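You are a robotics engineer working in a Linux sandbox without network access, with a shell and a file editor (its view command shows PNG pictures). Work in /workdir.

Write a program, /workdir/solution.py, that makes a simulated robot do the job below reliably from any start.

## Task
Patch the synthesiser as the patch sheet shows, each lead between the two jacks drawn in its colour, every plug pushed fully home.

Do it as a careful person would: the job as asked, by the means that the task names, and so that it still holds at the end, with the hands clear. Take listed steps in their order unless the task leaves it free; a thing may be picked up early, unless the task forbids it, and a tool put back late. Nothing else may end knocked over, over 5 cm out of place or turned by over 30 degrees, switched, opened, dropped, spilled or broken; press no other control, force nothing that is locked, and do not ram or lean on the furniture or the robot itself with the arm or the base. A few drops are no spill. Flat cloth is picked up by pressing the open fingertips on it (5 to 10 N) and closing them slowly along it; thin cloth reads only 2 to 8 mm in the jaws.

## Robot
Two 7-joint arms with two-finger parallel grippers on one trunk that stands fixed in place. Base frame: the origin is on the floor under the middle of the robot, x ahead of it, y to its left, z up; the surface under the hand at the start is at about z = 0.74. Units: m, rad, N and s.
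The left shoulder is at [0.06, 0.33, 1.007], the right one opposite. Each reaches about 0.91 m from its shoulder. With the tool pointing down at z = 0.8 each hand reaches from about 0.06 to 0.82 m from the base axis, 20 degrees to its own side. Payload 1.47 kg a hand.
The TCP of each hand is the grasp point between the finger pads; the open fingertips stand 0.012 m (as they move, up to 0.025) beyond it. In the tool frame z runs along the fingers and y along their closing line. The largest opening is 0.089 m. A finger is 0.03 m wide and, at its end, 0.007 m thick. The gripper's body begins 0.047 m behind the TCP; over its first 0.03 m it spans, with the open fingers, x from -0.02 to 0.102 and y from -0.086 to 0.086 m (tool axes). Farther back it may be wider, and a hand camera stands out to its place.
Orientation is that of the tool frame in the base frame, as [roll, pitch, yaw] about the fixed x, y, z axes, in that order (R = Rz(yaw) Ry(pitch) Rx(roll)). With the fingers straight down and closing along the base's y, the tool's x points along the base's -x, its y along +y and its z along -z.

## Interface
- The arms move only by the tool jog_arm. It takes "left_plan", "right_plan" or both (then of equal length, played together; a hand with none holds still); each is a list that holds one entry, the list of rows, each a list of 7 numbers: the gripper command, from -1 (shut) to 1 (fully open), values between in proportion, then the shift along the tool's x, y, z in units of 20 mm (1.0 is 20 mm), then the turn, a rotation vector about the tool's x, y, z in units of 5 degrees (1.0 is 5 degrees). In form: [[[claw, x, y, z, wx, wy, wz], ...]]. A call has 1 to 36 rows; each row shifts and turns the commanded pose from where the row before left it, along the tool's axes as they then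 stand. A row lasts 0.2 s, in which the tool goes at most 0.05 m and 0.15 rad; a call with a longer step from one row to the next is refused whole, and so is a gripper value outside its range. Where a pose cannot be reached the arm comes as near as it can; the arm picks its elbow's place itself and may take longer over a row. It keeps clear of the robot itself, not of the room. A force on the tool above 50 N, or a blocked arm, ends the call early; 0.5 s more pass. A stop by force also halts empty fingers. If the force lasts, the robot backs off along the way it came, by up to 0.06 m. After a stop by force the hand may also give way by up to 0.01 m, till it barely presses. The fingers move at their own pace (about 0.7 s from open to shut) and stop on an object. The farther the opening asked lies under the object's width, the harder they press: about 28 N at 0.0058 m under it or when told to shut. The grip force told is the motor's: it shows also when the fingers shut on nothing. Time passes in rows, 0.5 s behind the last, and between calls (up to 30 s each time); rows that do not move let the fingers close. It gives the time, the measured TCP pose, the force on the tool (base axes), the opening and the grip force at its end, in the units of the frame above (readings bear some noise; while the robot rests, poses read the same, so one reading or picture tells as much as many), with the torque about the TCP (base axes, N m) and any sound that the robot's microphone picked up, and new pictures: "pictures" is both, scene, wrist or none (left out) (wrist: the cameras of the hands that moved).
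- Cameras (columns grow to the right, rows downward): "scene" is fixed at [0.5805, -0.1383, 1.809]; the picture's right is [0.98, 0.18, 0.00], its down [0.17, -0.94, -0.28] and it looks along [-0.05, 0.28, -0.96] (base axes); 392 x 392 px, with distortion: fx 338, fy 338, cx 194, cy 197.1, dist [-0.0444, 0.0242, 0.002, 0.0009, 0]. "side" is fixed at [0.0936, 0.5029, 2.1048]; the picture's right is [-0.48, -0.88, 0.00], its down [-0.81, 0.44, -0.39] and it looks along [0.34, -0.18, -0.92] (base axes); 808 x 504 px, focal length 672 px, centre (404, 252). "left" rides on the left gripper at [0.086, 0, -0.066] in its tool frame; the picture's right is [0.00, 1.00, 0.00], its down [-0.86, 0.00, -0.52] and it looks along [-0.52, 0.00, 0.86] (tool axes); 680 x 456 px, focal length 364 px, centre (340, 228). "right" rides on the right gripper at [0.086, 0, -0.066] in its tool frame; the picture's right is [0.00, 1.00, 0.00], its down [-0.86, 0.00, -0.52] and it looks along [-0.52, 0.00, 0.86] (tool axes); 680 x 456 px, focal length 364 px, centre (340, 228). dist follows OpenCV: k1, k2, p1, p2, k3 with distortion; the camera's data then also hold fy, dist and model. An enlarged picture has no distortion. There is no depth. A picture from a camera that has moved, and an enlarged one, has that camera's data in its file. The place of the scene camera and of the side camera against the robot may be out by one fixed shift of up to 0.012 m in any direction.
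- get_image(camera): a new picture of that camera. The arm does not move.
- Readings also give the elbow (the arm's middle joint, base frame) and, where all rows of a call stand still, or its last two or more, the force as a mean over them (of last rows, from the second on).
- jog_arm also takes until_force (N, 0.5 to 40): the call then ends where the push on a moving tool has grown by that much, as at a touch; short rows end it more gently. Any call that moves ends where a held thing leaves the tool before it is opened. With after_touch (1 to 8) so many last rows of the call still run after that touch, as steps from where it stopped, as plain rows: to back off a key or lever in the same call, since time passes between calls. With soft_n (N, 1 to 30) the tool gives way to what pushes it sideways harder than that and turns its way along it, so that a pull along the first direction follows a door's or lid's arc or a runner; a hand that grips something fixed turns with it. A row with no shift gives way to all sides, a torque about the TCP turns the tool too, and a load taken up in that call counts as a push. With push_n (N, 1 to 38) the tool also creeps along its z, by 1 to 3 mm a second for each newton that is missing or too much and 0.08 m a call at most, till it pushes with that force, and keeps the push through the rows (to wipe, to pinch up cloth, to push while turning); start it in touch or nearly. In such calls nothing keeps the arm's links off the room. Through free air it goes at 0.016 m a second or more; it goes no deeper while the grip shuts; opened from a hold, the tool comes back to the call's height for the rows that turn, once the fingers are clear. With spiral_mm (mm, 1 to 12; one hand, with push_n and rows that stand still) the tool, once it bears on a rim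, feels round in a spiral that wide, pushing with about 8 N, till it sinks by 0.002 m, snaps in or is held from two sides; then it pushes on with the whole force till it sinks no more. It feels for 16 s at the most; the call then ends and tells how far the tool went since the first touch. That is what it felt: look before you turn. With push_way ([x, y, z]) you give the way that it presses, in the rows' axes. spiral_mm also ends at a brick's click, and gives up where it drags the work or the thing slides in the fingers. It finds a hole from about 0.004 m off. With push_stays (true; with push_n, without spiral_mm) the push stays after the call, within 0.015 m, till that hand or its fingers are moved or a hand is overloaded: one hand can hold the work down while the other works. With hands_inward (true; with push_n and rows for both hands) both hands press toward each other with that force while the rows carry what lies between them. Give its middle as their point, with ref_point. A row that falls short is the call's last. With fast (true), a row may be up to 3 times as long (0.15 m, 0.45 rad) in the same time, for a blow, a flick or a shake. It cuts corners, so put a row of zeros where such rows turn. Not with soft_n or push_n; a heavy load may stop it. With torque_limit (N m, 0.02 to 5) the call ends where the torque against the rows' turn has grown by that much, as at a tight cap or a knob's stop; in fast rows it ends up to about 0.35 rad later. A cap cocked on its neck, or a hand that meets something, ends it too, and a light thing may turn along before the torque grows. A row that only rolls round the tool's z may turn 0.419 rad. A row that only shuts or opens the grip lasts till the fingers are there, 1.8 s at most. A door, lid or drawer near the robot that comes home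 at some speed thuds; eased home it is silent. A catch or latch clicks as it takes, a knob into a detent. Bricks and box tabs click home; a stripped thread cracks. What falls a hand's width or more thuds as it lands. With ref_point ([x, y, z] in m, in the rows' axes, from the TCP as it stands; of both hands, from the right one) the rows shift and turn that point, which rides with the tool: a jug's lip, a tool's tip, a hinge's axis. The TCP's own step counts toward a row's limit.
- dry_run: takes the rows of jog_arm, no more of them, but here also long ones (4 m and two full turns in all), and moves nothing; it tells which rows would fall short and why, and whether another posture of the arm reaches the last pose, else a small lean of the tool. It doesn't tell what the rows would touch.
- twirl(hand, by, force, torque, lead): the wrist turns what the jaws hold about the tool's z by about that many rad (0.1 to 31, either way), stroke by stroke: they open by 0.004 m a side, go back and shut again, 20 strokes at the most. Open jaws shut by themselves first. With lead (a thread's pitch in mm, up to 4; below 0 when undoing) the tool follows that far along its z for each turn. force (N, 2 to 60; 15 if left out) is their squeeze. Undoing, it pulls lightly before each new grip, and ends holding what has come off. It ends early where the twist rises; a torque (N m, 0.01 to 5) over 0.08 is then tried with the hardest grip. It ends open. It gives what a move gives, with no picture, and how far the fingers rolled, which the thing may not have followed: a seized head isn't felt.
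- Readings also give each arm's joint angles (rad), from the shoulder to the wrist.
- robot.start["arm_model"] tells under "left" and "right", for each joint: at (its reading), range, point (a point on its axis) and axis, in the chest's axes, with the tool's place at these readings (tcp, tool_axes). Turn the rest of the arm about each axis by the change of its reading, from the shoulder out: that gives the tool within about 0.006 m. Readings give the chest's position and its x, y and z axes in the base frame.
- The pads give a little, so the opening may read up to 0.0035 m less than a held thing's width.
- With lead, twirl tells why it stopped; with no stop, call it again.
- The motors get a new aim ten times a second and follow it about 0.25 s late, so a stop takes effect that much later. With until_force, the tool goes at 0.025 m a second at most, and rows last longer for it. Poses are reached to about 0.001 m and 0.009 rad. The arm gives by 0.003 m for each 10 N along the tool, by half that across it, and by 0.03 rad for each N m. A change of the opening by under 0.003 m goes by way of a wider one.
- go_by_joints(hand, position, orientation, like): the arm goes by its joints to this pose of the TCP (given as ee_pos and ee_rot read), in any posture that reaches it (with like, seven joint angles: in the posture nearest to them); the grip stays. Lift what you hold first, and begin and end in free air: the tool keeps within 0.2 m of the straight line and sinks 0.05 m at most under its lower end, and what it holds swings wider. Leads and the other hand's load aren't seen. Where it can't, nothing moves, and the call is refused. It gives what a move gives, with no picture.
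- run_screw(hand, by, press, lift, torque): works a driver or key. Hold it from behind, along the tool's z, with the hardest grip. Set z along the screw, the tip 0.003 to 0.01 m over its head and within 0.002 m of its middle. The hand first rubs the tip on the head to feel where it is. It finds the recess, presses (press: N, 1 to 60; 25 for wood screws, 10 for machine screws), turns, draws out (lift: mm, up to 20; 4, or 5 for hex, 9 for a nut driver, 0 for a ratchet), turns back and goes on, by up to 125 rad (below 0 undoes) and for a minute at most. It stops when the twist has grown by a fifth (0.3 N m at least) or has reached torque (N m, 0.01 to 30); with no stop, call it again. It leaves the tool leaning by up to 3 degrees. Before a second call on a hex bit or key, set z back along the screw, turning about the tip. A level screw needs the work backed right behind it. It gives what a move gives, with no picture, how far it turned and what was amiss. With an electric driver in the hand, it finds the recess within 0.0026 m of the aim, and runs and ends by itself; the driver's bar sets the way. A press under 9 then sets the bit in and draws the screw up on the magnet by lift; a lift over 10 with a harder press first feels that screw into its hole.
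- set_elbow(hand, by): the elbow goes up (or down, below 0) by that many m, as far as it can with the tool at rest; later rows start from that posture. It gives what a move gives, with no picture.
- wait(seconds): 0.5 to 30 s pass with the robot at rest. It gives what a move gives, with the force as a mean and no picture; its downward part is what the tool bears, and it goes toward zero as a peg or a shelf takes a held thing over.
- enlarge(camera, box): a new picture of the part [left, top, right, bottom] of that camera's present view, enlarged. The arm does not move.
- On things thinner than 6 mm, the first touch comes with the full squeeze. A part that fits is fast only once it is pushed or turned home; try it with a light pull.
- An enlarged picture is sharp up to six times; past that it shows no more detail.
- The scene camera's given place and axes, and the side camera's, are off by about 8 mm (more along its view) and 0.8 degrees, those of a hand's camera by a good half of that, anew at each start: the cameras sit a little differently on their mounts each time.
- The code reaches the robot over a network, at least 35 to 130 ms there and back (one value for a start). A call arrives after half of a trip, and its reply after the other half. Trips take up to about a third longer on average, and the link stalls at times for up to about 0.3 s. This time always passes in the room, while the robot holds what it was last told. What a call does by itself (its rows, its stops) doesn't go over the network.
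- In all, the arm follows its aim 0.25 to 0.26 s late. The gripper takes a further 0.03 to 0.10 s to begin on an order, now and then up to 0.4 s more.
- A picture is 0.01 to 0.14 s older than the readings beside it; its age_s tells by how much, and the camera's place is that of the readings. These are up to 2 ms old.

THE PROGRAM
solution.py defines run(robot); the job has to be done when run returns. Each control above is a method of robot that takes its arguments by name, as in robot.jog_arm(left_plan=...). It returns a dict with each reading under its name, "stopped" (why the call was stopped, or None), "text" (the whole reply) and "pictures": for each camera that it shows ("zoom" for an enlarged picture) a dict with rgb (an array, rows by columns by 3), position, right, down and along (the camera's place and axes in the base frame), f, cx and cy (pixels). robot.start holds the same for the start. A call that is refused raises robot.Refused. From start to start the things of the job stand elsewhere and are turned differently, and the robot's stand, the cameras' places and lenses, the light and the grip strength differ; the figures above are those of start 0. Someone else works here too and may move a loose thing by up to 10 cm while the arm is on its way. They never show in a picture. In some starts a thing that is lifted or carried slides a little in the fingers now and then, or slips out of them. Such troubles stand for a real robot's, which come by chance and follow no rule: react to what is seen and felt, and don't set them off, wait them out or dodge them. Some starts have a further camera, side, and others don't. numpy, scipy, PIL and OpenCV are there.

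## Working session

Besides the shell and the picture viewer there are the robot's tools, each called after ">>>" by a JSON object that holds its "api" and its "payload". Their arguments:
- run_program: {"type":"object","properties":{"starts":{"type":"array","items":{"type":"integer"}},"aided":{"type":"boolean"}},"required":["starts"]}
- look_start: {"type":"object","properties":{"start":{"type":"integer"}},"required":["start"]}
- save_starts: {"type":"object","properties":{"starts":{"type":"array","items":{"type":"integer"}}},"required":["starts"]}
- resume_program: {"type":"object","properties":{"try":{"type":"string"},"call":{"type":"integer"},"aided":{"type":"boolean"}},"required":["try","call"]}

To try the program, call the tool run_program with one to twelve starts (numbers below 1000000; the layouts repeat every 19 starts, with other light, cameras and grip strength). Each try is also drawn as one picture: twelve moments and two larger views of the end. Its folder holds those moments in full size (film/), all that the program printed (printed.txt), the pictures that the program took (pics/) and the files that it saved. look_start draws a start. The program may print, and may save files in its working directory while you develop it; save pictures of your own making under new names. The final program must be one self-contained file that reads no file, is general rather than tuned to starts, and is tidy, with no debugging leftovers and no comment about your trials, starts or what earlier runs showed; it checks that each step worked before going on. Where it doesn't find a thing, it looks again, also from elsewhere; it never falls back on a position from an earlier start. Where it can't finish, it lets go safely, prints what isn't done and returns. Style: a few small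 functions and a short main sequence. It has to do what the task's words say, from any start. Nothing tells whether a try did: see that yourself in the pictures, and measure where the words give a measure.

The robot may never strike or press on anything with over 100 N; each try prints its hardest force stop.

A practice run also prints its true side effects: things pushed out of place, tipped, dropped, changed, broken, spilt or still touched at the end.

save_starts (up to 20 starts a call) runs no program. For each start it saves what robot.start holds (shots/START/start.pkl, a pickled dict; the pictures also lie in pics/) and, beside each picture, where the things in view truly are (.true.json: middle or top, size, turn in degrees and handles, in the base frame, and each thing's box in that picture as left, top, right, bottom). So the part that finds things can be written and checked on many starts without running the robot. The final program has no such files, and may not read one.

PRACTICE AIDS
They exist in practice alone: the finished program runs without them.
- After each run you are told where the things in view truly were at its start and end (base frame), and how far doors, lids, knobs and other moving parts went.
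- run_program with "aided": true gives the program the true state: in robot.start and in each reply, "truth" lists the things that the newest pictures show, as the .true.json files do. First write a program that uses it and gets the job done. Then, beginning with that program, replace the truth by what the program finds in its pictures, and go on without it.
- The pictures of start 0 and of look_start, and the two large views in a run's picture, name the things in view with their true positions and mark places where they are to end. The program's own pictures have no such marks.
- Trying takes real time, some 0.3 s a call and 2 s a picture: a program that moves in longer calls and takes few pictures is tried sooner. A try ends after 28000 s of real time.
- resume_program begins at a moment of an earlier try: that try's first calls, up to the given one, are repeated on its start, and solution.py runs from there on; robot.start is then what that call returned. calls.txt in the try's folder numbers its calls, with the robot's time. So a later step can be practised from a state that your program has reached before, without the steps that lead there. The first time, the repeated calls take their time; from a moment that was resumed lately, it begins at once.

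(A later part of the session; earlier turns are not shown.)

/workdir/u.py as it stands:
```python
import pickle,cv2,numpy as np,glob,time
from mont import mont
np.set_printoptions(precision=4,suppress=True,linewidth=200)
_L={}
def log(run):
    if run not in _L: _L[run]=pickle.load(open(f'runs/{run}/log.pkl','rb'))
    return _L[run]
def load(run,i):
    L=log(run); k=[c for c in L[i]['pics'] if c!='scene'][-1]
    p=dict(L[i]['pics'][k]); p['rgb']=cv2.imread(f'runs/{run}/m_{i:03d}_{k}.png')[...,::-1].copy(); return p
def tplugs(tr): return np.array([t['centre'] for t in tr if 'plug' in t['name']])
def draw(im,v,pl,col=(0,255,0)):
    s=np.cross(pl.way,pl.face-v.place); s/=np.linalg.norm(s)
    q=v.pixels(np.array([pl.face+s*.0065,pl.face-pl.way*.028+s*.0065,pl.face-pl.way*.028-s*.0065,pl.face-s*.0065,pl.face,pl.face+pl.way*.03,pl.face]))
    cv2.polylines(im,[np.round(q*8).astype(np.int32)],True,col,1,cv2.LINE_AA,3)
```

>>> {"api": "run_program", "payload": {"starts": [45,48,58,101,222,333,1234,5678,24680,777777]}}

```text
start 45: the program ran to its end; ended at 1031 s after 461 calls; force stops 0; side effects: none; picture: runs/021_start45/film.png
truly, at the start (base frame, m): synthesiser cable middle [0.718, -0.1, 0.751]; synthesiser cable plug middle [0.617, -0.083, 0.754], turned -90.0 degrees; synthesiser cable plug middle [0.617, -0.117, 0.754], turned -90.0 degrees; synthesiser cable middle [0.644, 0.553, 0.751]; synthesiser cable plug middle [0.626, 0.452, 0.754], turned -1.0 degrees; synthesiser cable plug middle [0.66, 0.452, 0.754], turned -1.0 degrees; synthesiser cable middle [0.718, -0.238, 0.751]; synthesiser cable plug middle [0.617, -0.221, 0.754], turned -90.0 degrees; synthesiser cable plug middle [0.617, -0.255, 0.754], turned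 -90.0 degrees; synthesiser cable middle [0.506, 0.554, 0.751]; synthesiser cable plug middle [0.488, 0.454, 0.754], turned -1.0 degrees; synthesiser cable plug middle [0.522, 0.454, 0.754], turned -1.0 degrees; synthesiser cable middle [0.713, 0.552, 0.751]; synthesiser cable plug middle [0.695, 0.451, 0.754], turned -1.0 degrees; synthesiser cable plug middle [0.729, 0.451, 0.754], turned -1.0 degrees; synthesiser cable middle [0.718, -0.169, 0.751]
truly, at the end (base frame, m): synthesiser cable middle [0.576, 0.299, 0.828]; synthesiser cable plug middle [0.529, 0.31, 0.795], turned 113.0 degrees; synthesiser cable plug middle [0.567, 0.26, 0.795], turned 94.0 degrees; synthesiser cable middle [0.529, 0.264, 0.888]; synthesiser cable plug middle [0.491, 0.31, 0.795], turned -73.0 degrees; synthesiser cable plug middle [0.529, 0.21, 0.795], turned -56.0 degrees; synthesiser cable middle [0.508, 0.244, 0.831]; synthesiser cable plug middle [0.567, 0.21, 0.795], turned 109.0 degrees; synthesiser cable plug middle [0.529, 0.26, 0.795], turned 112.0 degrees; synthesiser cable middle [0.543, 0.211, 0.886]; synthesiser cable plug middle [0.491, 0.26, 0.795], turned -68.0 degrees; synthesiser cable plug middle [0.567, 0.16, 0.795], turned -54.0 degrees; synthesiser cable middle [0.549, 0.169, 0.884]; synthesiser cable plug middle [0.491, 0.21, 0.795], turned -68.0 degrees; synthesiser cable plug middle [0.567, 0.11, 0.795], turned -54.0 degrees; synthesiser cable middle [0.491, 0.15, 0.823]
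All leads are patched.
leads 8.0 mishaps 0

start 48: the program ran to its end; ended at 1343 s after 622 calls; force stops 17, the hardest at 65 N; side effects: none; picture: runs/021_start48/film.png
truly, at the start (base frame, m): synthesiser cable middle [0.773, -0.154, 0.751]; synthesiser cable plug middle [0.672, -0.138, 0.754], turned -89.0 degrees; synthesiser cable plug middle [0.673, -0.172, 0.754], turned -89.0 degrees; synthesiser cable middle [0.64, 0.491, 0.751]; synthesiser cable plug middle [0.623, 0.39, 0.754], turned 0.0 degrees; synthesiser cable plug middle [0.656, 0.39, 0.754], turned 0.0 degrees; synthesiser cable middle [0.775, -0.292, 0.751]; synthesiser cable plug middle [0.674, -0.276, 0.754], turned -89.0 degrees; synthesiser cable plug middle [0.674, -0.31, 0.754], turned -89.0 degrees; synthesiser cable middle [0.502, 0.491, 0.751]; synthesiser cable plug middle [0.485, 0.39, 0.754], turned 0.0 degrees; synthesiser cable plug middle [0.518, 0.39, 0.754], turned 0.0 degrees; synthesiser cable middle [0.709, 0.491, 0.751]; synthesiser cable plug middle [0.692, 0.39, 0.754], turned 0.0 degrees; synthesiser cable plug middle [0.725, 0.39, 0.754], turned 0.0 degrees; synthesiser cable middle [0.774, -0.223, 0.751]
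truly, at the end (base frame, m): synthesiser cable middle [0.618, 0.238, 0.826]; synthesiser cable plug middle [0.571, 0.264, 0.795], turned 114.0 degrees; synthesiser cable plug middle [0.607, 0.212, 0.795], turned 89.0 degrees; synthesiser cable middle [0.567, 0.215, 0.889]; synthesiser cable plug middle [0.533, 0.265, 0.795], turned -66.0 degrees; synthesiser cable plug middle [0.567, 0.164, 0.795], turned -59.0 degrees; synthesiser cable middle [0.569, 0.173, 0.838]; synthesiser cable plug middle [0.605, 0.163, 0.795], turned 103.0 degrees; synthesiser cable plug middle [0.569, 0.214, 0.795], turned 119.0 degrees; synthesiser cable middle [0.58, 0.161, 0.876]; synthesiser cable plug middle [0.531, 0.215, 0.795], turned -66.0 degrees; synthesiser cable plug middle [0.604, 0.113, 0.795], turned -56.0 degrees; synthesiser cable middle [0.572, 0.099, 0.874]; synthesiser cable plug middle [0.529, 0.165, 0.795], turned -72.0 degrees; synthesiser cable plug middle [0.602, 0.063, 0.795], turned -56.0 degrees; synthesiser cable middle [0.527, 0.099, 0.817]
eft hand): the force on the tool passed its limit at 53 N (the readings are from after the stop); the commanded pose is now the measured one; a move was stopped: stopped in row 7 (left hand): the force on the tool passed its limit at 50 N (the readings are from after the stop); the commanded pose is now the measured one; a seated plug could not be gripped again.
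The orange lead gave trouble: a move was stopped: stopped in row 2 (left hand): the force on the tool passed its limit at 62 N (the readings are from after the stop); the commanded pose is now the measured one; a move was stopped: stopped in row 2 (left hand): the force on the tool passed its limit at 64 N (the readings are from after the stop); the commanded pose is now the measured one; a move was stopped: stopped in row 2 (left hand): the force on the tool passed its limit at 65 N (the readings are from after the stop); the commanded pose is now the measured one; a move was stopped: stopped in row 3 (left hand): the force on the tool passed its limit at 60 N (the readings are from after the stop); the commanded pose is now the measured one; a move was stopped: stopped in row 5 (left hand): the force on the tool passed its limit at 54 N (the readings are from after the stop); the commanded pose is now the measured one; a move was stopped: stopped in row 7 (left hand): the force on the tool passed its limit at 51 N (the readings are from after the stop); the commanded pose is now the measured one.
The orange lead gave trouble: a move was stopped: stopped in row 2 (left hand): the force on the tool passed its limit at 62 N (the readings are from after the stop); the commanded pose is now the measured one; a move was stopped: stopped in row 2 (left hand): the force on the tool passed its limit at 65 N (the readings are from after the stop); the commanded pose is now the measured one; a move was stopped: stopped in row 5 (left hand): the force on the tool passed its limit at 51 N (the readings are from after the stop); the commanded pose is now the measured one; a move was stopped: stopped in row 5 (left hand): the force on the tool passed its limit at 53 N (the readings are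 from after the stop); the commanded pose is now the measured one; a move was stopped: stopped in row 7 (left hand): the force on the tool passed its limit at 51 N (the readings are from after the stop); the commanded pose is now the measured one; a seated plug could not be gripped again.
Not patched: orange.
leads 7.5 mishaps 21

start 58: the program ran to its end; ended at 1034 s after 466 calls; force stops 0; side effects: none; picture: runs/021_start58/film.png
truly, at the start (base frame, m): synthesiser cable middle [0.718, -0.151, 0.751]; synthesiser cable plug middle [0.617, -0.134, 0.754], turned -90.0 degrees; synthesiser cable plug middle [0.617, -0.167, 0.754], turned -90.0 degrees; synthesiser cable middle [0.604, 0.502, 0.751]; synthesiser cable plug middle [0.588, 0.402, 0.754], turned 1.0 degrees; synthesiser cable plug middle [0.622, 0.402, 0.754], turned 1.0 degrees; synthesiser cable middle [0.718, -0.289, 0.751]; synthesiser cable plug middle [0.617, -0.272, 0.754], turned -90.0 degrees; synthesiser cable plug middle [0.617, -0.305, 0.754], turned -90.0 degrees; synthesiser cable middle [0.466, 0.501, 0.751]; synthesiser cable plug middle [0.45, 0.4, 0.754], turned 1.0 degrees; synthesiser cable plug middle [0.484, 0.401, 0.754], turned 1.0 degrees; synthesiser cable middle [0.673, 0.503, 0.751]; synthesiser cable plug middle [0.657, 0.402, 0.754], turned 1.0 degrees; synthesiser cable plug middle [0.691, 0.403, 0.754], turned 1.0 degrees; synthesiser cable middle [0.718, -0.22, 0.751]
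truly, at the end (base frame, m): synthesiser cable middle [0.486, 0.233, 0.841]; synthesiser cable plug middle [0.553, 0.224, 0.795], turned 106.0 degrees; synthesiser cable plug middle [0.515, 0.273, 0.795], turned 115.0 degrees; synthesiser cable middle [0.516, 0.218, 0.838]; synthesiser cable plug middle [0.515, 0.173, 0.795], turned -45.0 degrees; synthesiser cable plug middle [0.477, 0.273, 0.795], turned -68.0 degrees; synthesiser cable middle [0.539, 0.191, 0.89]; synthesiser cable plug middle [0.553, 0.173, 0.795], turned 102.0 degrees; synthesiser cable plug middle [0.515, 0.223, 0.795], turned 121.0 degrees; synthesiser cable middle [0.53, 0.18, 0.887]; synthesiser cable plug middle [0.477, 0.223, 0.795], turned -69.0 degrees; synthesiser cable plug middle [0.554, 0.123, 0.795], turned -53.0 degrees; synthesiser cable middle [0.533, 0.135, 0.884]; synthesiser cable plug middle [0.477, 0.173, 0.795], turned -69.0 degrees; synthesiser cable plug middle [0.554, 0.074, 0.795], turned -51.0 degrees; synthesiser cable middle [0.475, 0.111, 0.814]
All leads are patched.
leads 8.0 mishaps 0

start 101: the program ran to its end; ended at 970 s after 446 calls; force stops 0; side effects: none; picture: runs/021_start101/film.png
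truly, at the start (base frame, m): synthesiser cable middle [0.72, -0.154, 0.751]; synthesiser cable plug middle [0.62, -0.137, 0.754], turned -90.0 degrees; synthesiser cable plug middle [0.62, -0.171, 0.754], turned -90.0 degrees; synthesiser cable middle [0.59, 0.491, 0.751]; synthesiser cable plug middle [0.573, 0.39, 0.754], turned 0.0 degrees; synthesiser cable plug middle [0.606, 0.39, 0.754], turned 0.0 degrees; synthesiser cable middle [0.719, -0.292, 0.751]; synthesiser cable plug middle [0.619, -0.275, 0.754], turned -90.0 degrees; synthesiser cable plug middle [0.619, -0.309, 0.754], turned -90.0 degrees; synthesiser cable middle [0.452, 0.491, 0.751]; synthesiser cable plug middle [0.435, 0.39, 0.754], turned 0.0 degrees; synthesiser cable plug middle [0.468, 0.39, 0.754], turned 0.0 degrees; synthesiser cable middle [0.659, 0.491, 0.751]; synthesiser cable plug middle [0.642, 0.39, 0.754], turned 0.0 degrees; synthesiser cable plug middle [0.675, 0.39, 0.754], turned 0.0 degrees; synthesiser cable middle [0.72, -0.223, 0.751]
truly, at the end (base frame, m): synthesiser cable middle [0.531, 0.249, 0.842]; synthesiser cable plug middle [0.564, 0.241, 0.795], turned 110.0 degrees; synthesiser cable plug middle [0.526, 0.291, 0.795], turned 112.0 degrees; synthesiser cable middle [0.521, 0.237, 0.888]; synthesiser cable plug middle [0.488, 0.291, 0.795], turned -63.0 degrees; synthesiser cable plug middle [0.526, 0.191, 0.795], turned -57.0 degrees; synthesiser cable middle [0.543, 0.212, 0.894]; synthesiser cable plug middle [0.564, 0.191, 0.795], turned 103.0 degrees; synthesiser cable plug middle [0.526, 0.241, 0.795], turned 120.0 degrees; synthesiser cable middle [0.536, 0.192, 0.886]; synthesiser cable plug middle [0.488, 0.241, 0.795], turned -59.0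 degrees; synthesiser cable plug middle [0.565, 0.141, 0.795], turned -61.0 degrees; synthesiser cable middle [0.523, 0.137, 0.854]; synthesiser cable plug middle [0.488, 0.191, 0.795], turned -59.0 degrees; synthesiser cable plug middle [0.565, 0.091, 0.795], turned -64.0 degrees; synthesiser cable middle [0.489, 0.129, 0.821]
All leads are patched.
leads 8.0 mishaps 0

start 222: the program ran to its end; ended at 1504 s after 690 calls; force stops 0; side effects: none; picture: runs/021_start222/film.png
truly, at the start (base frame, m): synthesiser cable middle [0.718, -0.15, 0.751]; synthesiser cable plug middle [0.617, -0.133, 0.754], turned -90.0 degrees; synthesiser cable plug middle [0.617, -0.167, 0.754], turned -90.0 degrees; synthesiser cable middle [0.581, 0.504, 0.751]; synthesiser cable plug middle [0.566, 0.403, 0.754], turned 1.0 degrees; synthesiser cable plug middle [0.6, 0.404, 0.754], turned 1.0 degrees; synthesiser cable middle [0.718, -0.288, 0.751]; synthesiser cable plug middle [0.617, -0.271, 0.754], turned -90.0 degrees; synthesiser cable plug middle [0.617, -0.305, 0.754], turned -90.0 degrees; synthesiser cable middle [0.443, 0.501, 0.751]; synthesiser cable plug middle [0.428, 0.401, 0.754], turned 1.0 degrees; synthesiser cable plug middle [0.462, 0.401, 0.754], turned 1.0 degrees; synthesiser cable middle [0.65, 0.505, 0.751]; synthesiser cable plug middle [0.635, 0.404, 0.754], turned 1.0 degrees; synthesiser cable plug middle [0.669, 0.405, 0.754], turned 1.0 degrees; synthesiser cable middle [0.718, -0.219, 0.751]
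truly, at the end (base frame, m): synthesiser cable middle [0.511, 0.224, 0.838]; synthesiser cable plug middle [0.545, 0.224, 0.795], turned 103.0 degrees; synthesiser cable plug middle [0.508, 0.275, 0.795], turned 104.0 degrees; synthesiser cable middle [0.503, 0.225, 0.89]; synthesiser cable plug middle [0.47, 0.276, 0.795], turned -71.0 degrees; synthesiser cable plug middle [0.506, 0.175, 0.795], turned -63.0 degrees; synthesiser cable middle [0.484, 0.206, 0.816]; synthesiser cable plug middle [0.544, 0.174, 0.795], turned 96.0 degrees; synthesiser cable plug middle [0.507, 0.225, 0.795], turned 0.0 degrees; synthesiser cable middle [0.501, 0.158, 0.841]; synthesiser cable plug middle [0.469, 0.226, 0.795], turned -72.0 degrees; synthesiser cable plug middle [0.543, 0.124, 0.795], turned -62.0 degrees; synthesiser cable middle [0.501, 0.115, 0.822]; synthesiser cable plug middle [0.542, 0.074, 0.795], turned -54.0 degrees; synthesiser cable plug middle [0.468, 0.176, 0.795], turned -73.0 degrees; synthesiser cable middle [0.48, 0.11, 0.879]
All leads are patched.
leads 8.0 mishaps 4

start 333: the program ran to its end; ended at 4046 s after 1795 calls; force stops 17, the hardest at 63 N; side effects: none; picture: runs/021_start333/film.png
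truly, at the start (base frame, m): synthesiser cable middle [0.773, -0.153, 0.751]; synthesiser cable plug middle [0.672, -0.138, 0.754], turned -89.0 degrees; synthesiser cable plug middle [0.673, -0.172, 0.754], turned -89.0 degrees; synthesiser cable middle [0.639, 0.491, 0.751]; synthesiser cable plug middle [0.622, 0.39, 0.754], turned 0.0 degrees; synthesiser cable plug middle [0.656, 0.39, 0.754], turned 0.0 degrees; synthesiser cable middle [0.775, -0.291, 0.751]; synthesiser cable plug middle [0.674, -0.276, 0.754], turned -89.0 degrees; synthesiser cable plug middle [0.675, -0.31, 0.754], turned -89.0 degrees; synthesiser cable middle [0.501, 0.491, 0.751]; synthesiser cable plug middle [0.484, 0.39, 0.754], turned 0.0 degrees; synthesiser cable plug middle [0.518, 0.39, 0.754], turned 0.0 degrees; synthesiser cable middle [0.708, 0.491, 0.751]; synthesiser cable plug middle [0.691, 0.39, 0.754], turned 0.0 degrees; synthesiser cable plug middle [0.725, 0.39, 0.754], turned 0.0 degrees; synthesiser cable middle [0.774, -0.222, 0.751]
truly, at the end (base frame, m): synthesiser cable middle [0.614, 0.172, 0.844]; synthesiser cable plug middle [0.63, 0.143, 0.798], turned 78.0 degrees; synthesiser cable plug middle [0.613, 0.204, 0.797], turned 83.0 degrees; synthesiser cable middle [0.718, 0.391, 0.758]; synthesiser cable plug middle [0.753, 0.366, 0.749], turned 21.0 degrees; synthesiser cable plug middle [0.591, 0.344, 0.754], turned 143.0 degrees; synthesiser cable middle [0.577, 0.118, 0.817]; synthesiser cable plug middle [0.611, 0.097, 0.798], turned 78.0 degrees; synthesiser cable plug middle [0.595, 0.158, 0.797], turned 102.0 degrees; synthesiser cable middle [0.581, 0.11, 0.829]; synthesiser cable plug middle [0.559, 0.172, 0.796], turned -91.0 degrees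; synthesiser cable plug middle [0.593, 0.051, 0.798], turned -80.0 degrees; synthesiser cable middle [0.55, 0.064, 0.826]; synthesiser cable plug middle [0.574, 0.004, 0.798], turned -69.0 degrees; synthesiser cable plug middle [0.541, 0.125, 0.796], turned -87.0 degrees; synthesiser cable middle [0.523, 0.072, 0.82]
 now the measured one; a move was stopped: stopped in row 2 (left hand): the force on the tool passed its limit at 59 N (the readings are from after the stop); the commanded pose is now the measured one; a move was stopped: stopped in row 3 (left hand): the force on the tool passed its limit at 56 N (the readings are from after the stop); the commanded pose is now the measured one; a move was stopped: stopped in row 3 (left hand): the force on the tool passed its limit at 63 N (the readings are from after the stop); the commanded pose is now the measured one.
The orange lead gave trouble: its loose plug was lost from sight; its loose plug was not seen; the right hand missed a plug's shaft.
Trouble: a seated plug could not be gripped again.
The white lead gave trouble: it was no longer where it had been seen; it was not found.
The red lead gave trouble: it was no longer where it had been seen; it was not found; its loose plug was not seen.
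Trouble: a move was stopped: stopped in row 5 (left hand): the force on the tool passed its limit at 57 N (the readings are from after the stop); the commanded pose is now the measured one.
The purple lead gave trouble: a move was stopped: stopped in row 2 (left hand): the force on the tool passed its limit at 58 N (the readings are from after the stop); the commanded pose is now the measured one; a move was stopped: stopped in row 2 (left hand): the force on the tool passed its limit at 61 N (the readings are from after the stop); the commanded pose is now the measured one; a move was stopped: stopped in row 4 (left hand): the force on the tool passed its limit at 51 N (the readings are from after the stop); the commanded pose is now the measured one; a move was stopped: stopped in row 4 (left hand): the force on the tool passed its limit at 57 N (the readings are from after the stop); the commanded pose is now the measured one; a move was stopped: stopped in row 4 (left hand): the force on the tool passed its limit at 58 N (the readings are from after the stop); the commanded pose is now the measured one; a move was stopped: stopped in row 5 (left hand): the force on the tool passed its limit at 51 N (the readings are from after the stop); the commanded pose is now the measured one; a move was stopped: stopped in row 7 (left hand): the force on the tool passed its limit at 51 N (the readings are from after the stop); the commanded pose is now the measured one.
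Not patched: white, red, purple, pink.
leads 4.5 mishaps 49

start 1234: the program ran to its end; ended at 1218 s after 557 calls; force stops 0; side effects: none; picture: runs/021_start1234/film.png
truly, at the start (base frame, m): synthesiser cable middle [0.718, -0.151, 0.751]; synthesiser cable plug middle [0.617, -0.134, 0.754], turned -90.0 degrees; synthesiser cable plug middle [0.617, -0.167, 0.754], turned -90.0 degrees; synthesiser cable middle [0.607, 0.499, 0.751]; synthesiser cable plug middle [0.591, 0.398, 0.754], turned 1.0 degrees; synthesiser cable plug middle [0.625, 0.398, 0.754], turned 1.0 degrees; synthesiser cable middle [0.718, -0.289, 0.751]; synthesiser cable plug middle [0.617, -0.272, 0.754], turned -90.0 degrees; synthesiser cable plug middle [0.617, -0.305, 0.754], turned -90.0 degrees; synthesiser cable middle [0.469, 0.497, 0.751]; synthesiser cable plug middle [0.453, 0.397, 0.754], turned 1.0 degrees; synthesiser cable plug middle [0.487, 0.397, 0.754], turned 1.0 degrees; synthesiser cable middle [0.676, 0.499, 0.751]; synthesiser cable plug middle [0.66, 0.399, 0.754], turned 1.0 degrees; synthesiser cable plug middle [0.694, 0.399, 0.754], turned 1.0 degrees; synthesiser cable middle [0.718, -0.22, 0.751]
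truly, at the end (base frame, m): synthesiser cable middle [0.496, 0.224, 0.825]; synthesiser cable plug middle [0.529, 0.223, 0.795], turned 100.0 degrees; synthesiser cable plug middle [0.49, 0.272, 0.795], turned 109.0 degrees; synthesiser cable middle [0.502, 0.214, 0.869]; synthesiser cable plug middle [0.452, 0.271, 0.795], turned -74.0 degrees; synthesiser cable plug middle [0.492, 0.172, 0.795], turned -60.0 degrees; synthesiser cable middle [0.472, 0.208, 0.823]; synthesiser cable plug middle [0.53, 0.173, 0.795], turned 95.0 degrees; synthesiser cable plug middle [0.491, 0.222, 0.795], turned 0.0 degrees; synthesiser cable middle [0.504, 0.179, 0.888]; synthesiser cable plug middle [0.453, 0.221, 0.795], turned -75.0 degrees; synthesiser cable plug middle [0.532, 0.123, 0.795], turned -59.0 degrees; synthesiser cable middle [0.495, 0.113, 0.825]; synthesiser cable plug middle [0.533, 0.073, 0.795], turned -54.0 degrees; synthesiser cable plug middle [0.454, 0.171, 0.795], turned -71.0 degrees; synthesiser cable middle [0.458, 0.104, 0.819]
All leads are patched.
leads 8.0 mishaps 3

start 5678: the program ran to its end; ended at 6844 s after 3149 calls; force stops 1, the hardest at 60 N; side effects: synth tipped; synth on the floor; patch white a on the floor; patch white b on the floor; patch purple b on the floor; patch red a on the floor; picture: runs/021_start5678/film.png
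truly, at the start (base frame, m): synthesiser cable middle [0.818, -0.201, 0.751]; synthesiser cable plug middle [0.717, -0.184, 0.754], turned -90.0 degrees; synthesiser cable plug middle [0.717, -0.217, 0.754], turned -90.0 degrees; synthesiser cable middle [0.704, 0.453, 0.751]; synthesiser cable plug middle [0.69, 0.352, 0.754], turned 2.0 degrees; synthesiser cable plug middle [0.724, 0.353, 0.754], turned 2.0 degrees; synthesiser cable middle [0.818, -0.339, 0.751]; synthesiser cable plug middle [0.717, -0.322, 0.754], turned -90.0 degrees; synthesiser cable plug middle [0.717, -0.355, 0.754], turned -90.0 degrees; synthesiser cable middle [0.566, 0.449, 0.751]; synthesiser cable plug middle [0.552, 0.348, 0.754], turned 2.0 degrees; synthesiser cable plug middle [0.586, 0.349, 0.754], turned 2.0 degrees; synthesiser cable middle [0.773, 0.455, 0.751]; synthesiser cable plug middle [0.759, 0.354, 0.754], turned 2.0 degrees; synthesiser cable plug middle [0.793, 0.355, 0.754], turned 2.0 degrees; synthesiser cable middle [0.818, -0.27, 0.751]
truly, at the end (base frame, m): synthesiser cable middle [0.411, 0.388, 0.01]; synthesiser cable plug middle [0.444, 0.379, 0.052], turned 7.0 degrees; synthesiser cable plug middle [0.383, 0.382, 0.036], turned 42.0 degrees; synthesiser cable middle [0.442, 0.337, 0.009]; synthesiser cable plug middle [0.461, 0.349, 0.069], turned -165.0 degrees; synthesiser cable plug middle [0.357, 0.327, 0.052], turned 179.0 degrees; synthesiser cable middle [0.411, 0.32, 0.039]; synthesiser cable plug middle [0.34, 0.356, 0.036], turned 45.0 degrees; synthesiser cable plug middle [0.401, 0.353, 0.052], turned 126.0 degrees; synthesiser cable middle [0.338, 0.291, 0.009]; synthesiser cable plug middle [0.418, 0.323, 0.068], turned -157.0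 degrees; synthesiser cable plug middle [0.297, 0.331, 0.036], turned -158.0 degrees; synthesiser cable middle [0.306, 0.293, 0.016]; synthesiser cable plug middle [0.255, 0.305, 0.036], turned 166.0 degrees; synthesiser cable plug middle [0.375, 0.298, 0.069], turned -176.0 degrees; synthesiser cable middle [0.327, 0.245, 0.026]
The orange lead gave trouble: a move was stopped: stopped in row 3 (left hand): the arm was blocked (hand on something outside); the commanded pose is now the measured one; a move was stopped: stopped in row 6 (right hand): the held thing left the tool; the commanded pose is now the measured one; a move was stopped: stopped in row 7 (left hand): the force on the tool passed its limit at 60 N (the readings are from after the stop); the commanded pose is now the measured one; a move was stopped: stopped in row 7 (left hand): the held thing left the tool; the commanded pose is now the measured one; a seated plug could not be gripped again; it was not found.
The white lead gave trouble: it was not found.
The red lead gave trouble: it was not found.
The purple lead gave trouble: it was not found.
The yellow lead gave trouble: it was no longer where it had been seen; it was not found.
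The blue lead gave trouble: it was not found.
The green lead gave trouble: it was not found.
The pink lead gave trouble: it was not found.
The orange lead gave trouble: it was not found.
The white lead gave trouble: it was no longer where it had been seen; it was not found.
The red lead gave trouble: it was not found.
The purple lead gave trouble: it was not found.
The yellow lead gave trouble: it was not found.
The blue lead gave trouble: it was not found.
The green lead gave trouble: it was not found.
The pink lead gave trouble: it was not found.
The orange lead gave trouble: it was not found.
Not patched: white, red, purple, yellow, blue, green, pink, orange.
leads 0.0 mishaps 89

start 24680: the program ran to its end; ended at 3294 s after 1464 calls; force stops 3, the hardest at 57 N; side effects: patch green a on the floor; patch green b on the floor; picture: runs/021_start24680/film.png
truly, at the start (base frame, m): synthesiser cable middle [0.718, -0.15, 0.751]; synthesiser cable plug middle [0.617, -0.133, 0.754], turned -90.0 degrees; synthesiser cable plug middle [0.617, -0.167, 0.754], turned -90.0 degrees; synthesiser cable middle [0.607, 0.499, 0.751]; synthesiser cable plug middle [0.591, 0.398, 0.754], turned 1.0 degrees; synthesiser cable plug middle [0.625, 0.399, 0.754], turned 1.0 degrees; synthesiser cable middle [0.718, -0.288, 0.751]; synthesiser cable plug middle [0.617, -0.271, 0.754], turned -90.0 degrees; synthesiser cable plug middle [0.617, -0.305, 0.754], turned -90.0 degrees; synthesiser cable middle [0.469, 0.498, 0.751]; synthesiser cable plug middle [0.453, 0.397, 0.754], turned 1.0 degrees; synthesiser cable plug middle [0.487, 0.397, 0.754], turned 1.0 degrees; synthesiser cable middle [0.676, 0.5, 0.751]; synthesiser cable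 plug middle [0.66, 0.399, 0.754], turned 1.0 degrees; synthesiser cable plug middle [0.694, 0.399, 0.754], turned 1.0 degrees; synthesiser cable middle [0.718, -0.219, 0.751]
truly, at the end (base frame, m): synthesiser cable middle [0.485, 0.254, 0.836]; synthesiser cable plug middle [0.512, 0.234, 0.795], turned 87.0 degrees; synthesiser cable plug middle [0.485, 0.291, 0.795], turned 94.0 degrees; synthesiser cable middle [0.487, 0.246, 0.882]; synthesiser cable plug middle [0.448, 0.299, 0.795], turned -87.0 degrees; synthesiser cable plug middle [0.465, 0.193, 0.795], turned -76.0 degrees; synthesiser cable middle [0.449, 0.228, 0.812]; synthesiser cable plug middle [0.502, 0.185, 0.795], turned 89.0 degrees; synthesiser cable plug middle [0.475, 0.242, 0.795], turned -16.0 degrees; synthesiser cable middle [0.491, 0.206, 0.876]; synthesiser cable plug middle [0.438, 0.25, 0.795], turned -76.0 degrees; synthesiser cable plug middle [0.492, 0.136, 0.795], turned -48.0 degrees; synthesiser cable middle [0.448, 0.133, 0.82]; synthesiser cable plug middle [0.481, 0.087, 0.795], turned -62.0 degrees; synthesiser cable plug middle [0.428, 0.201, 0.795], turned -88.0 degrees; synthesiser cable middle [0.259, 0.133, 0.015]
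The orange lead gave trouble: a move was stopped: stopped in row 3 (left hand): the force on the tool passed its limit at 50 N (the readings are from after the stop); the commanded pose is now the measured one; a move was stopped: stopped in row 4 (left hand): the force on the tool passed its limit at 57 N (the readings are from after the stop); the commanded pose is now the measured one; a move was stopped: stopped in row 4 (right hand): the held thing left the tool; the commanded pose is now the measured one; a seated plug could not be gripped again; its loose plug was not seen.
The green lead gave trouble: a move was stopped: stopped in row 6 (left hand): the force on the tool passed its limit at 50 N (the readings are from after the stop); the commanded pose is now the measured one; a seated plug could not be gripped again; its loose plug was not seen.
The green lead gave trouble: it was not found.
The orange lead gave trouble: a move was stopped: stopped in row 26 (left hand): the arm was blocked (forearm on something outside); the commanded pose is now the measured one; it was no longer where it had been seen; its plug was not gripped; the right hand missed a plug's shaft.
The green lead gave trouble: it was not found.
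Not patched: green.
leads 7.0 mishaps 30

start 777777: the program ran to its end; ended at 7011 s after 2981 calls; force stops 32, the hardest at 74 N; side effects: none; picture: runs/021_start777777/film.png
truly, at the start (base frame, m): synthesiser cable middle [0.768, -0.2, 0.751]; synthesiser cable plug middle [0.667, -0.183, 0.754], turned -90.0 degrees; synthesiser cable plug middle [0.667, -0.217, 0.754], turned -90.0 degrees; synthesiser cable middle [0.642, 0.447, 0.751]; synthesiser cable plug middle [0.627, 0.346, 0.754], turned 1.0 degrees; synthesiser cable plug middle [0.661, 0.346, 0.754], turned 1.0 degrees; synthesiser cable middle [0.768, -0.338, 0.751]; synthesiser cable plug middle [0.667, -0.321, 0.754], turned -90.0 degrees; synthesiser cable plug middle [0.667, -0.355, 0.754], turned -90.0 degrees; synthesiser cable middle [0.504, 0.444, 0.751]; synthesiser cable plug middle [0.489, 0.344, 0.754], turned 1.0 degrees; synthesiser cable plug middle [0.523, 0.344, 0.754], turned 1.0 degrees; synthesiser cable middle [0.711, 0.448, 0.751]; synthesiser cable plug middle [0.696, 0.347, 0.754], turned 1.0 degrees; synthesiser cable plug middle [0.73, 0.348, 0.754], turned 1.0 degrees; synthesiser cable middle [0.768, -0.269, 0.751]
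truly, at the end (base frame, m): synthesiser cable middle [0.372, 0.103, 0.84]; synthesiser cable plug middle [0.419, 0.139, 0.793], turned 132.0 degrees; synthesiser cable plug middle [0.362, 0.166, 0.792], turned 146.0 degrees; synthesiser cable middle [0.358, 0.091, 0.826]; synthesiser cable plug middle [0.328, 0.149, 0.79], turned -28.0 degrees; synthesiser cable plug middle [0.408, 0.078, 0.792], turned -31.0 degrees; synthesiser cable middle [0.358, 0.045, 0.78]; synthesiser cable plug middle [0.351, 0.029, 0.669], turned 1.0 degrees; synthesiser cable plug middle [0.385, 0.122, 0.792], turned 14.0 degrees; synthesiser cable middle [0.379, 0.053, 0.827]; synthesiser cable plug middle [0.351, 0.104, 0.791], turned -41.0 degrees; synthesiser cable plug middle [0.465, 0.051, 0.793], turned -42.0 degrees; synthesiser cable middle [0.439, 0.028, 0.819]; synthesiser cable plug middle [0.488, 0.006, 0.794], turned -8.0 degrees; synthesiser cable plug middle [0.374, 0.06, 0.791], turned -43.0 degrees; synthesiser cable middle [0.4, 0.014, 0.813]
 force on the tool passed its limit at 69 N (the readings are from after the stop); the commanded pose is now the measured one; a move was stopped: stopped in row 3 (left hand): the force on the tool passed its limit at 66 N (the readings are from after the stop); the commanded pose is now the measured one; a move was stopped: stopped in row 3 (left hand): the force on the tool passed its limit at 70 N (the readings are from after the stop); the commanded pose is now the measured one; a move was stopped: stopped in row 4 (left hand): the force on the tool passed its limit at 55 N (the readings are from after the stop); the commanded pose is now the measured one; a move was stopped: stopped in row 4 (left hand): the force on the tool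 passed its limit at 57 N (the readings are from after the stop); the commanded pose is now the measured one; it was no longer where it had been seen.
The blue lead gave trouble: a move was stopped: stopped in row 2 (left hand): the force on the tool passed its limit at 69 N (the readings are from after the stop); the commanded pose is now the measured one; a move was stopped: stopped in row 4 (left hand): the force on the tool passed its limit at 53 N (the readings are from after the stop); the commanded pose is now the measured one; a move was stopped: stopped in row 4 (left hand): the force on the tool passed its limit at 54 N (the readings are from after the stop); the commanded pose is now the measured one; a move was stopped: stopped in row 4 (left hand): the force on the tool passed its limit at 59 N (the readings are from after the stop); the commanded pose is now the measured one; a move was stopped: stopped in row 4 (left hand): the force on the tool passed its limit at 61 N (the readings are from after the stop); the commanded pose is now the measured one; a move was stopped: stopped in row 5 (left hand): the force on the tool passed its limit at 53 N (the readings are from after the stop); the commanded pose is now the measured one.
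The green lead gave trouble: a move was stopped: stopped in row 3 (left hand): the force on the tool passed its limit at 74 N (the readings are from after the stop); the commanded pose is now the measured one; it was not found.
The pink lead gave trouble: it was no longer where it had been seen; it was not found.
The orange lead gave trouble: it was no longer where it had been seen; it was not found.
Not patched: white, red, purple, yellow, blue, green, pink, orange.
leads 0.0 mishaps 90
```

```bash
cd /workdir; ls; python3 sm.py 021 12
```

```text
P.py
all.py
cal5.pkl
col.py
colchk.py
cols.pkl
e1.py
e2.py
e3.py
e4.py
ed.py
el.py
hov.py
ins.py
insp.py
kin.py
lean.py
lg.py
lib0.py
lib1.py
mk.sh
mkres.py
mksc.py
mont.py
mvd.py
ov.py
pics
plot.py
redo.py
reg.pkl
reg.py
runs
sh.py
shots
show.py
sm.py
sol_011.py
sol_017.py
solution.py
src
src_v1
src_v2
src_v3
start0
t1.py
t10.py
t11.py
t12.py
t13.py
t2.py
t3.py
t4.py
t5.py
t6.py
t7.py
t8.py
t9.py
th.pkl
th.py
tones.py
tp.py
tp2.py
u.py
v
vis0.py
x
== 021_start45 S=(0.53,0.19) n=651 t=1030 real=39min elbow 0.198@314 All leads are patched. / leads 8.0 mishaps 0
   415 green SNAG l z0.959 F[-1.6, -0.3, -3.8] M[-0.09, 0.06, -0.01]
   419 green SNAG l z0.958 F[-1.8, -1.8, -3.3] M[-0.11, 0.09, -0.03]
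== 021_start48 S=(0.58,0.15) n=916 t=1343 real=57min elbow 0.229@5 m after the stop); the commanded pose is now the measured one; a seated plug could not be gripped again. / Not patched: orange. / leads 7.5 mishaps 21
   351 blue went [ -2.5  -0.5 -33.1] snap
   552 orange SNAG l z0.866 F[2.4, 1.0, -5.1] M[0.02, -0.02, 0.0]
   556 orange SNAG l z0.864 F[4.0, 0.0, -4.2] M[-0.04, 0.0, 0.03]
   560 orange SNAG l z0.856 F[1.9, 0.5, -3.7] M[0.0, 0.06, 0.01]
   564 orange SNAG l z0.857 F[1.9, -0.2, -3.6] M[-0.07, -0.04, -0.01]
   568 orange leave_plug.lift.move: stopped in row 4 (right hand): the held thing left the tool; the commanded pose is now the measured one
   569 orange leave_plug.lift.move: a move was stopped: stopped in row 4 (right hand): the held thing left the tool; the comma
   575 orange SNAG l z0.927 F[-0.8, -1.1, -0.4] M[0.01, 0.01, -0.01]
   587 orange unplug.straddle.move: a move was stopped: stopped in row 2 (left hand): the force on the tool passed its limit a
   590 orange unplug.straddle.move: a move was stopped: stopped in row 5 (left hand): the force on the tool passed its limit a
   594 orange unplug.straddle.move: a move was stopped: stopped in row 3 (left hand): the force on the tool passed its limit a
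   600 orange SNAG l z0.854 F[0.0, -1.3, 5.5] M[-0.04, 0.07, 0.03]
== 021_start58 S=(0.52,0.15) n=642 t=1033 real=37min elbow 0.211@172 All leads are patched. / leads 8.0 mishaps 0
   280 yellow SNAG l z0.931 F[0.0, 0.7, 0.6] M[-0.01, 0.03, 0.0]
   419 green SNAG l z0.878 F[-3.4, -0.1, -3.3] M[-0.09, -0.03, 0.11]
   423 green SNAG l z0.884 F[-1.2, -1.6, -3.4] M[0.01, 0.1, -0.08]
   427 green SNAG l z0.960 F[-2.2, -1.8, -3.4] M[-0.11, 0.05, 0.02]
== 021_start101 S=(0.53,0.17) n=615 t=970 real=38min elbow 0.243@0 All leads are patched. / leads 8.0 mishaps 0

== 021_start222 S=(0.52,0.14) n=979 t=1504 real=61min elbow 0.224@311 All leads are patched. / leads 8.0 mishaps 4
   556 orange SNAG l z0.866 F[1.8, 0.5, -3.0] M[0.06, -0.01, 0.01]
   560 orange SNAG l z0.863 F[3.6, 0.8, -3.6] M[-0.07, -0.02, 0.0]
   564 orange SNAG l z0.857 F[2.1, 0.9, -4.8] M[0.09, -0.01, 0.05]
   568 orange SNAG l z0.856 F[2.1, -0.4, -2.9] M[-0.07, 0.01, -0.03]
   571 orange leave_plug.lift.move: stopped in row 23 (right hand): the held thing left the tool; the commanded pose is now the measured one
   572 orange leave_plug.lift.move: a move was stopped: stopped in row 23 (right hand): the held thing left the tool; the comm
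   576 orange unplug.move: heard: pop
   577 orange SNAG l z0.900 F[0.2, 0.1, -0.5] M[-0.01, 0.01, -0.01]
   577 orange unplug.lift.feel: heard: pop
   585 orange SNAG l z1.038 F[0.1, 2.6, -5.8] M[0.02, -0.1, -0.02]
   589 orange SNAG l z1.040 F[0.2, 2.0, -6.2] M[0.01, -0.03, -0.04]
   593 orange SNAG l z1.037 F[0.7, 2.4, -6.0] M[0.09, -0.12, -0.05]
== 021_start333 S=(0.58,0.15) n=2614 t=4046 real=138min elbow 0.238@1527  N (the readings are from after the stop); the commanded pose is now the measured one. / Not patched: white, red, purple, pink. / leads 4.5 mishaps 49
   565 orange SNAG l z0.867 F[3.4, -0.5, -4.0] M[0.01, -0.03, 0.03]
   569 orange SNAG l z0.863 F[3.0, 0.7, -3.6] M[-0.02, -0.01, -0.04]
   573 orange SNAG l z0.857 F[2.4, 0.3, -3.2] M[-0.01, 0.05, 0.05]
   577 orange SNAG l z0.854 F[1.5, -0.6, -2.3] M[-0.06, 0.04, 0.0]
   580 orange leave_plug.lift.move: stopped in row 36 (right hand): the held thing left the tool; the commanded pose is now the measured one
   581 orange leave_plug.lift.move: a move was stopped: stopped in row 36 (right hand): the held thing left the tool; the comm
   587 orange SNAG l z0.932 F[-10.6, 15.6, 24.7] M[1.29, 0.85, 1.37]
   591 orange withdraw.lift.move: a move was stopped: stopped in row 5 (left hand): the force on the tool passed its limit a
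   593 orange look_from.withdraw.move: heard: pop
   605 orange unplug: a seated plug could not be gripped again
   634 orange SNAG l z1.118 F[0.6, -1.3, -6.0] M[0.1, -0.08, 0.03]
   638 orange SNAG l z1.117 F[2.0, -1.5, -6.7] M[0.1, -0.16, 0.05]
== 021_start1234 S=(0.51,0.15) n=806 t=1218 real=51min elbow 0.220@209 All leads are patched. / leads 8.0 mishaps 3
   278 yellow went [  0.2  -0.3 -15.3] NOSNAP
   556 orange SNAG l z0.866 F[3.1, 0.8, -5.0] M[-0.04, -0.02, -0.03]
   560 orange SNAG l z0.862 F[2.2, 0.6, -3.2] M[-0.05, -0.02, -0.04]
   564 orange SNAG l z0.856 F[2.0, -0.6, -3.0] M[0.05, 0.06, 0.06]
   568 orange SNAG l z0.858 F[2.1, -0.2, -2.9] M[-0.05, 0.0, -0.02]
   571 orange leave_plug.lift.move: stopped in row 20 (right hand): the held thing left the tool; the commanded pose is now the measured one
   572 orange leave_plug.lift.move: a move was stopped: stopped in row 20 (right hand): the held thing left the tool; the comm
   576 orange unplug.move: heard: pop
   577 orange SNAG l z0.887 F[-1.4, 0.3, -1.3] M[0.03, 0.03, 0.02]
   592 orange catch: its loose plug was lost from sight
   602 orange catch.pinch_shaft: the right hand missed a plug's shaft
   614 orange panel 19.4mm like 0.64
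== 021_start5678 S=(0.62,0.10) n=4172 t=6843 real=139min elbow 0.255@170  found. / The orange lead gave trouble: it was not found. / Not patched: white, red, purple, yellow, blue, green, pink, orange. / leads 0.0 mishaps 89
   91 white went [ -0.2  -1.  -37.5] snap
   226 purple went [ -1.2  -0.9 -31.5] snap
   370 blue went [ -1.1  -1.2 -37.1] snap
   481 pink SNAG l z0.914 F[1.9, -1.6, -3.5] M[-0.05, 0.0, -0.01]
   485 pink SNAG l z0.911 F[2.1, -1.1, -2.9] M[-0.06, 0.01, -0.05]
   489 pink SNAG l z0.926 F[2.2, -2.3, -3.0] M[-0.08, -0.09, -0.02]
   493 pink SNAG l z0.925 F[1.0, -0.8, -0.5] M[-0.04, -0.02, -0.02]
   510 pink panel 47.8mm like 0.53
   570 orange SNAG l z0.854 F[3.0, -0.3, -3.8] M[0.03, 0.07, 0.01]
   574 orange SNAG l z0.856 F[2.6, 0.1, -2.4] M[-0.06, 0.01, 0.0]
   578 orange SNAG l z0.858 F[3.2, 1.0, -3.2] M[0.08, 0.01, 0.03]
   582 orange SNAG l z0.858 F[3.1, 0.2, -3.6] M[-0.02, -0.02, 0.0]
== 021_start24680 S=(0.51,0.15) n=1992 t=3294 real=108min elbow 0.275@1578 g was not gripped; the right hand missed a plug's shaft. / The green lead gave trouble: it was not found. / Not patched: green. / leads 7.0 mishaps 30
   480 pink SNAG l z0.907 F[2.3, -1.3, -3.8] M[-0.06, 0.0, -0.05]
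   484 pink SNAG l z0.912 F[2.4, -1.8, -3.3] M[-0.08, 0.0, -0.01]
   488 pink SNAG l z0.936 F[2.5, -1.8, -3.1] M[-0.01, -0.12, 0.0]
   492 pink SNAG l z0.932 F[3.1, -2.4, -3.7] M[-0.07, -0.07, -0.05]
   509 pink panel 30.0mm like 0.60
   514 pink went [ -0.3   1.2 -37.9] snap
   568 orange SNAG l z0.869 F[3.7, 1.4, -4.3] M[0.04, -0.03, -0.01]
   572 orange SNAG l z0.864 F[3.7, 0.6, -3.0] M[-0.05, -0.02, -0.02]
   576 orange SNAG l z0.863 F[2.7, 1.3, -3.3] M[0.08, 0.05, 0.08]
   580 orange SNAG l z0.857 F[2.7, 0.6, -3.0] M[-0.06, 0.03, -0.05]
   584 orange leave_plug.lift.move: heard: thud
   584 orange leave_plug.lift.move: stopped in row 4 (right hand): the held thing left the tool; the commanded pose is now the measured one
== 021_start777777 S=(0.56,0.09) n=4124 t=7011 real=218min elbow 0.274@1693 t was no longer where it had been seen; it was not found. / Not patched: white, red, purple, yellow, blue, green, pink, orange. / leads 0.0 mishaps 90
   207 purple went [-1.4  1.3 -3.9] NOSNAP
   210 purple went [ -3.5  -3.6 -11.4] NOSNAP
   213 purple went [ -4.    1.5 -30.3] snap
   227 purple panel 4.9mm like 0.71
   485 pink SNAG l z0.911 F[1.8, -2.3, -3.4] M[-0.04, 0.0, 0.0]
   489 pink SNAG l z0.907 F[1.6, -1.7, -2.9] M[-0.07, 0.01, 0.0]
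   493 pink SNAG l z0.923 F[1.7, -3.1, -4.0] M[-0.11, -0.07, -0.01]
   497 pink SNAG l z0.917 F[2.1, -1.9, -2.7] M[-0.13, -0.07, -0.04]
   514 pink panel 29.2mm like 0.61
   573 orange SNAG l z0.858 F[2.9, -0.6, -4.2] M[0.07, 0.03, 0.08]
   577 orange SNAG l z0.853 F[0.9, -0.2, -4.2] M[0.08, -0.09, 0.0]
   581 orange SNAG l z0.838 F[-2.6, -2.0, -3.9] M[0.32, -0.19, -0.1]
```

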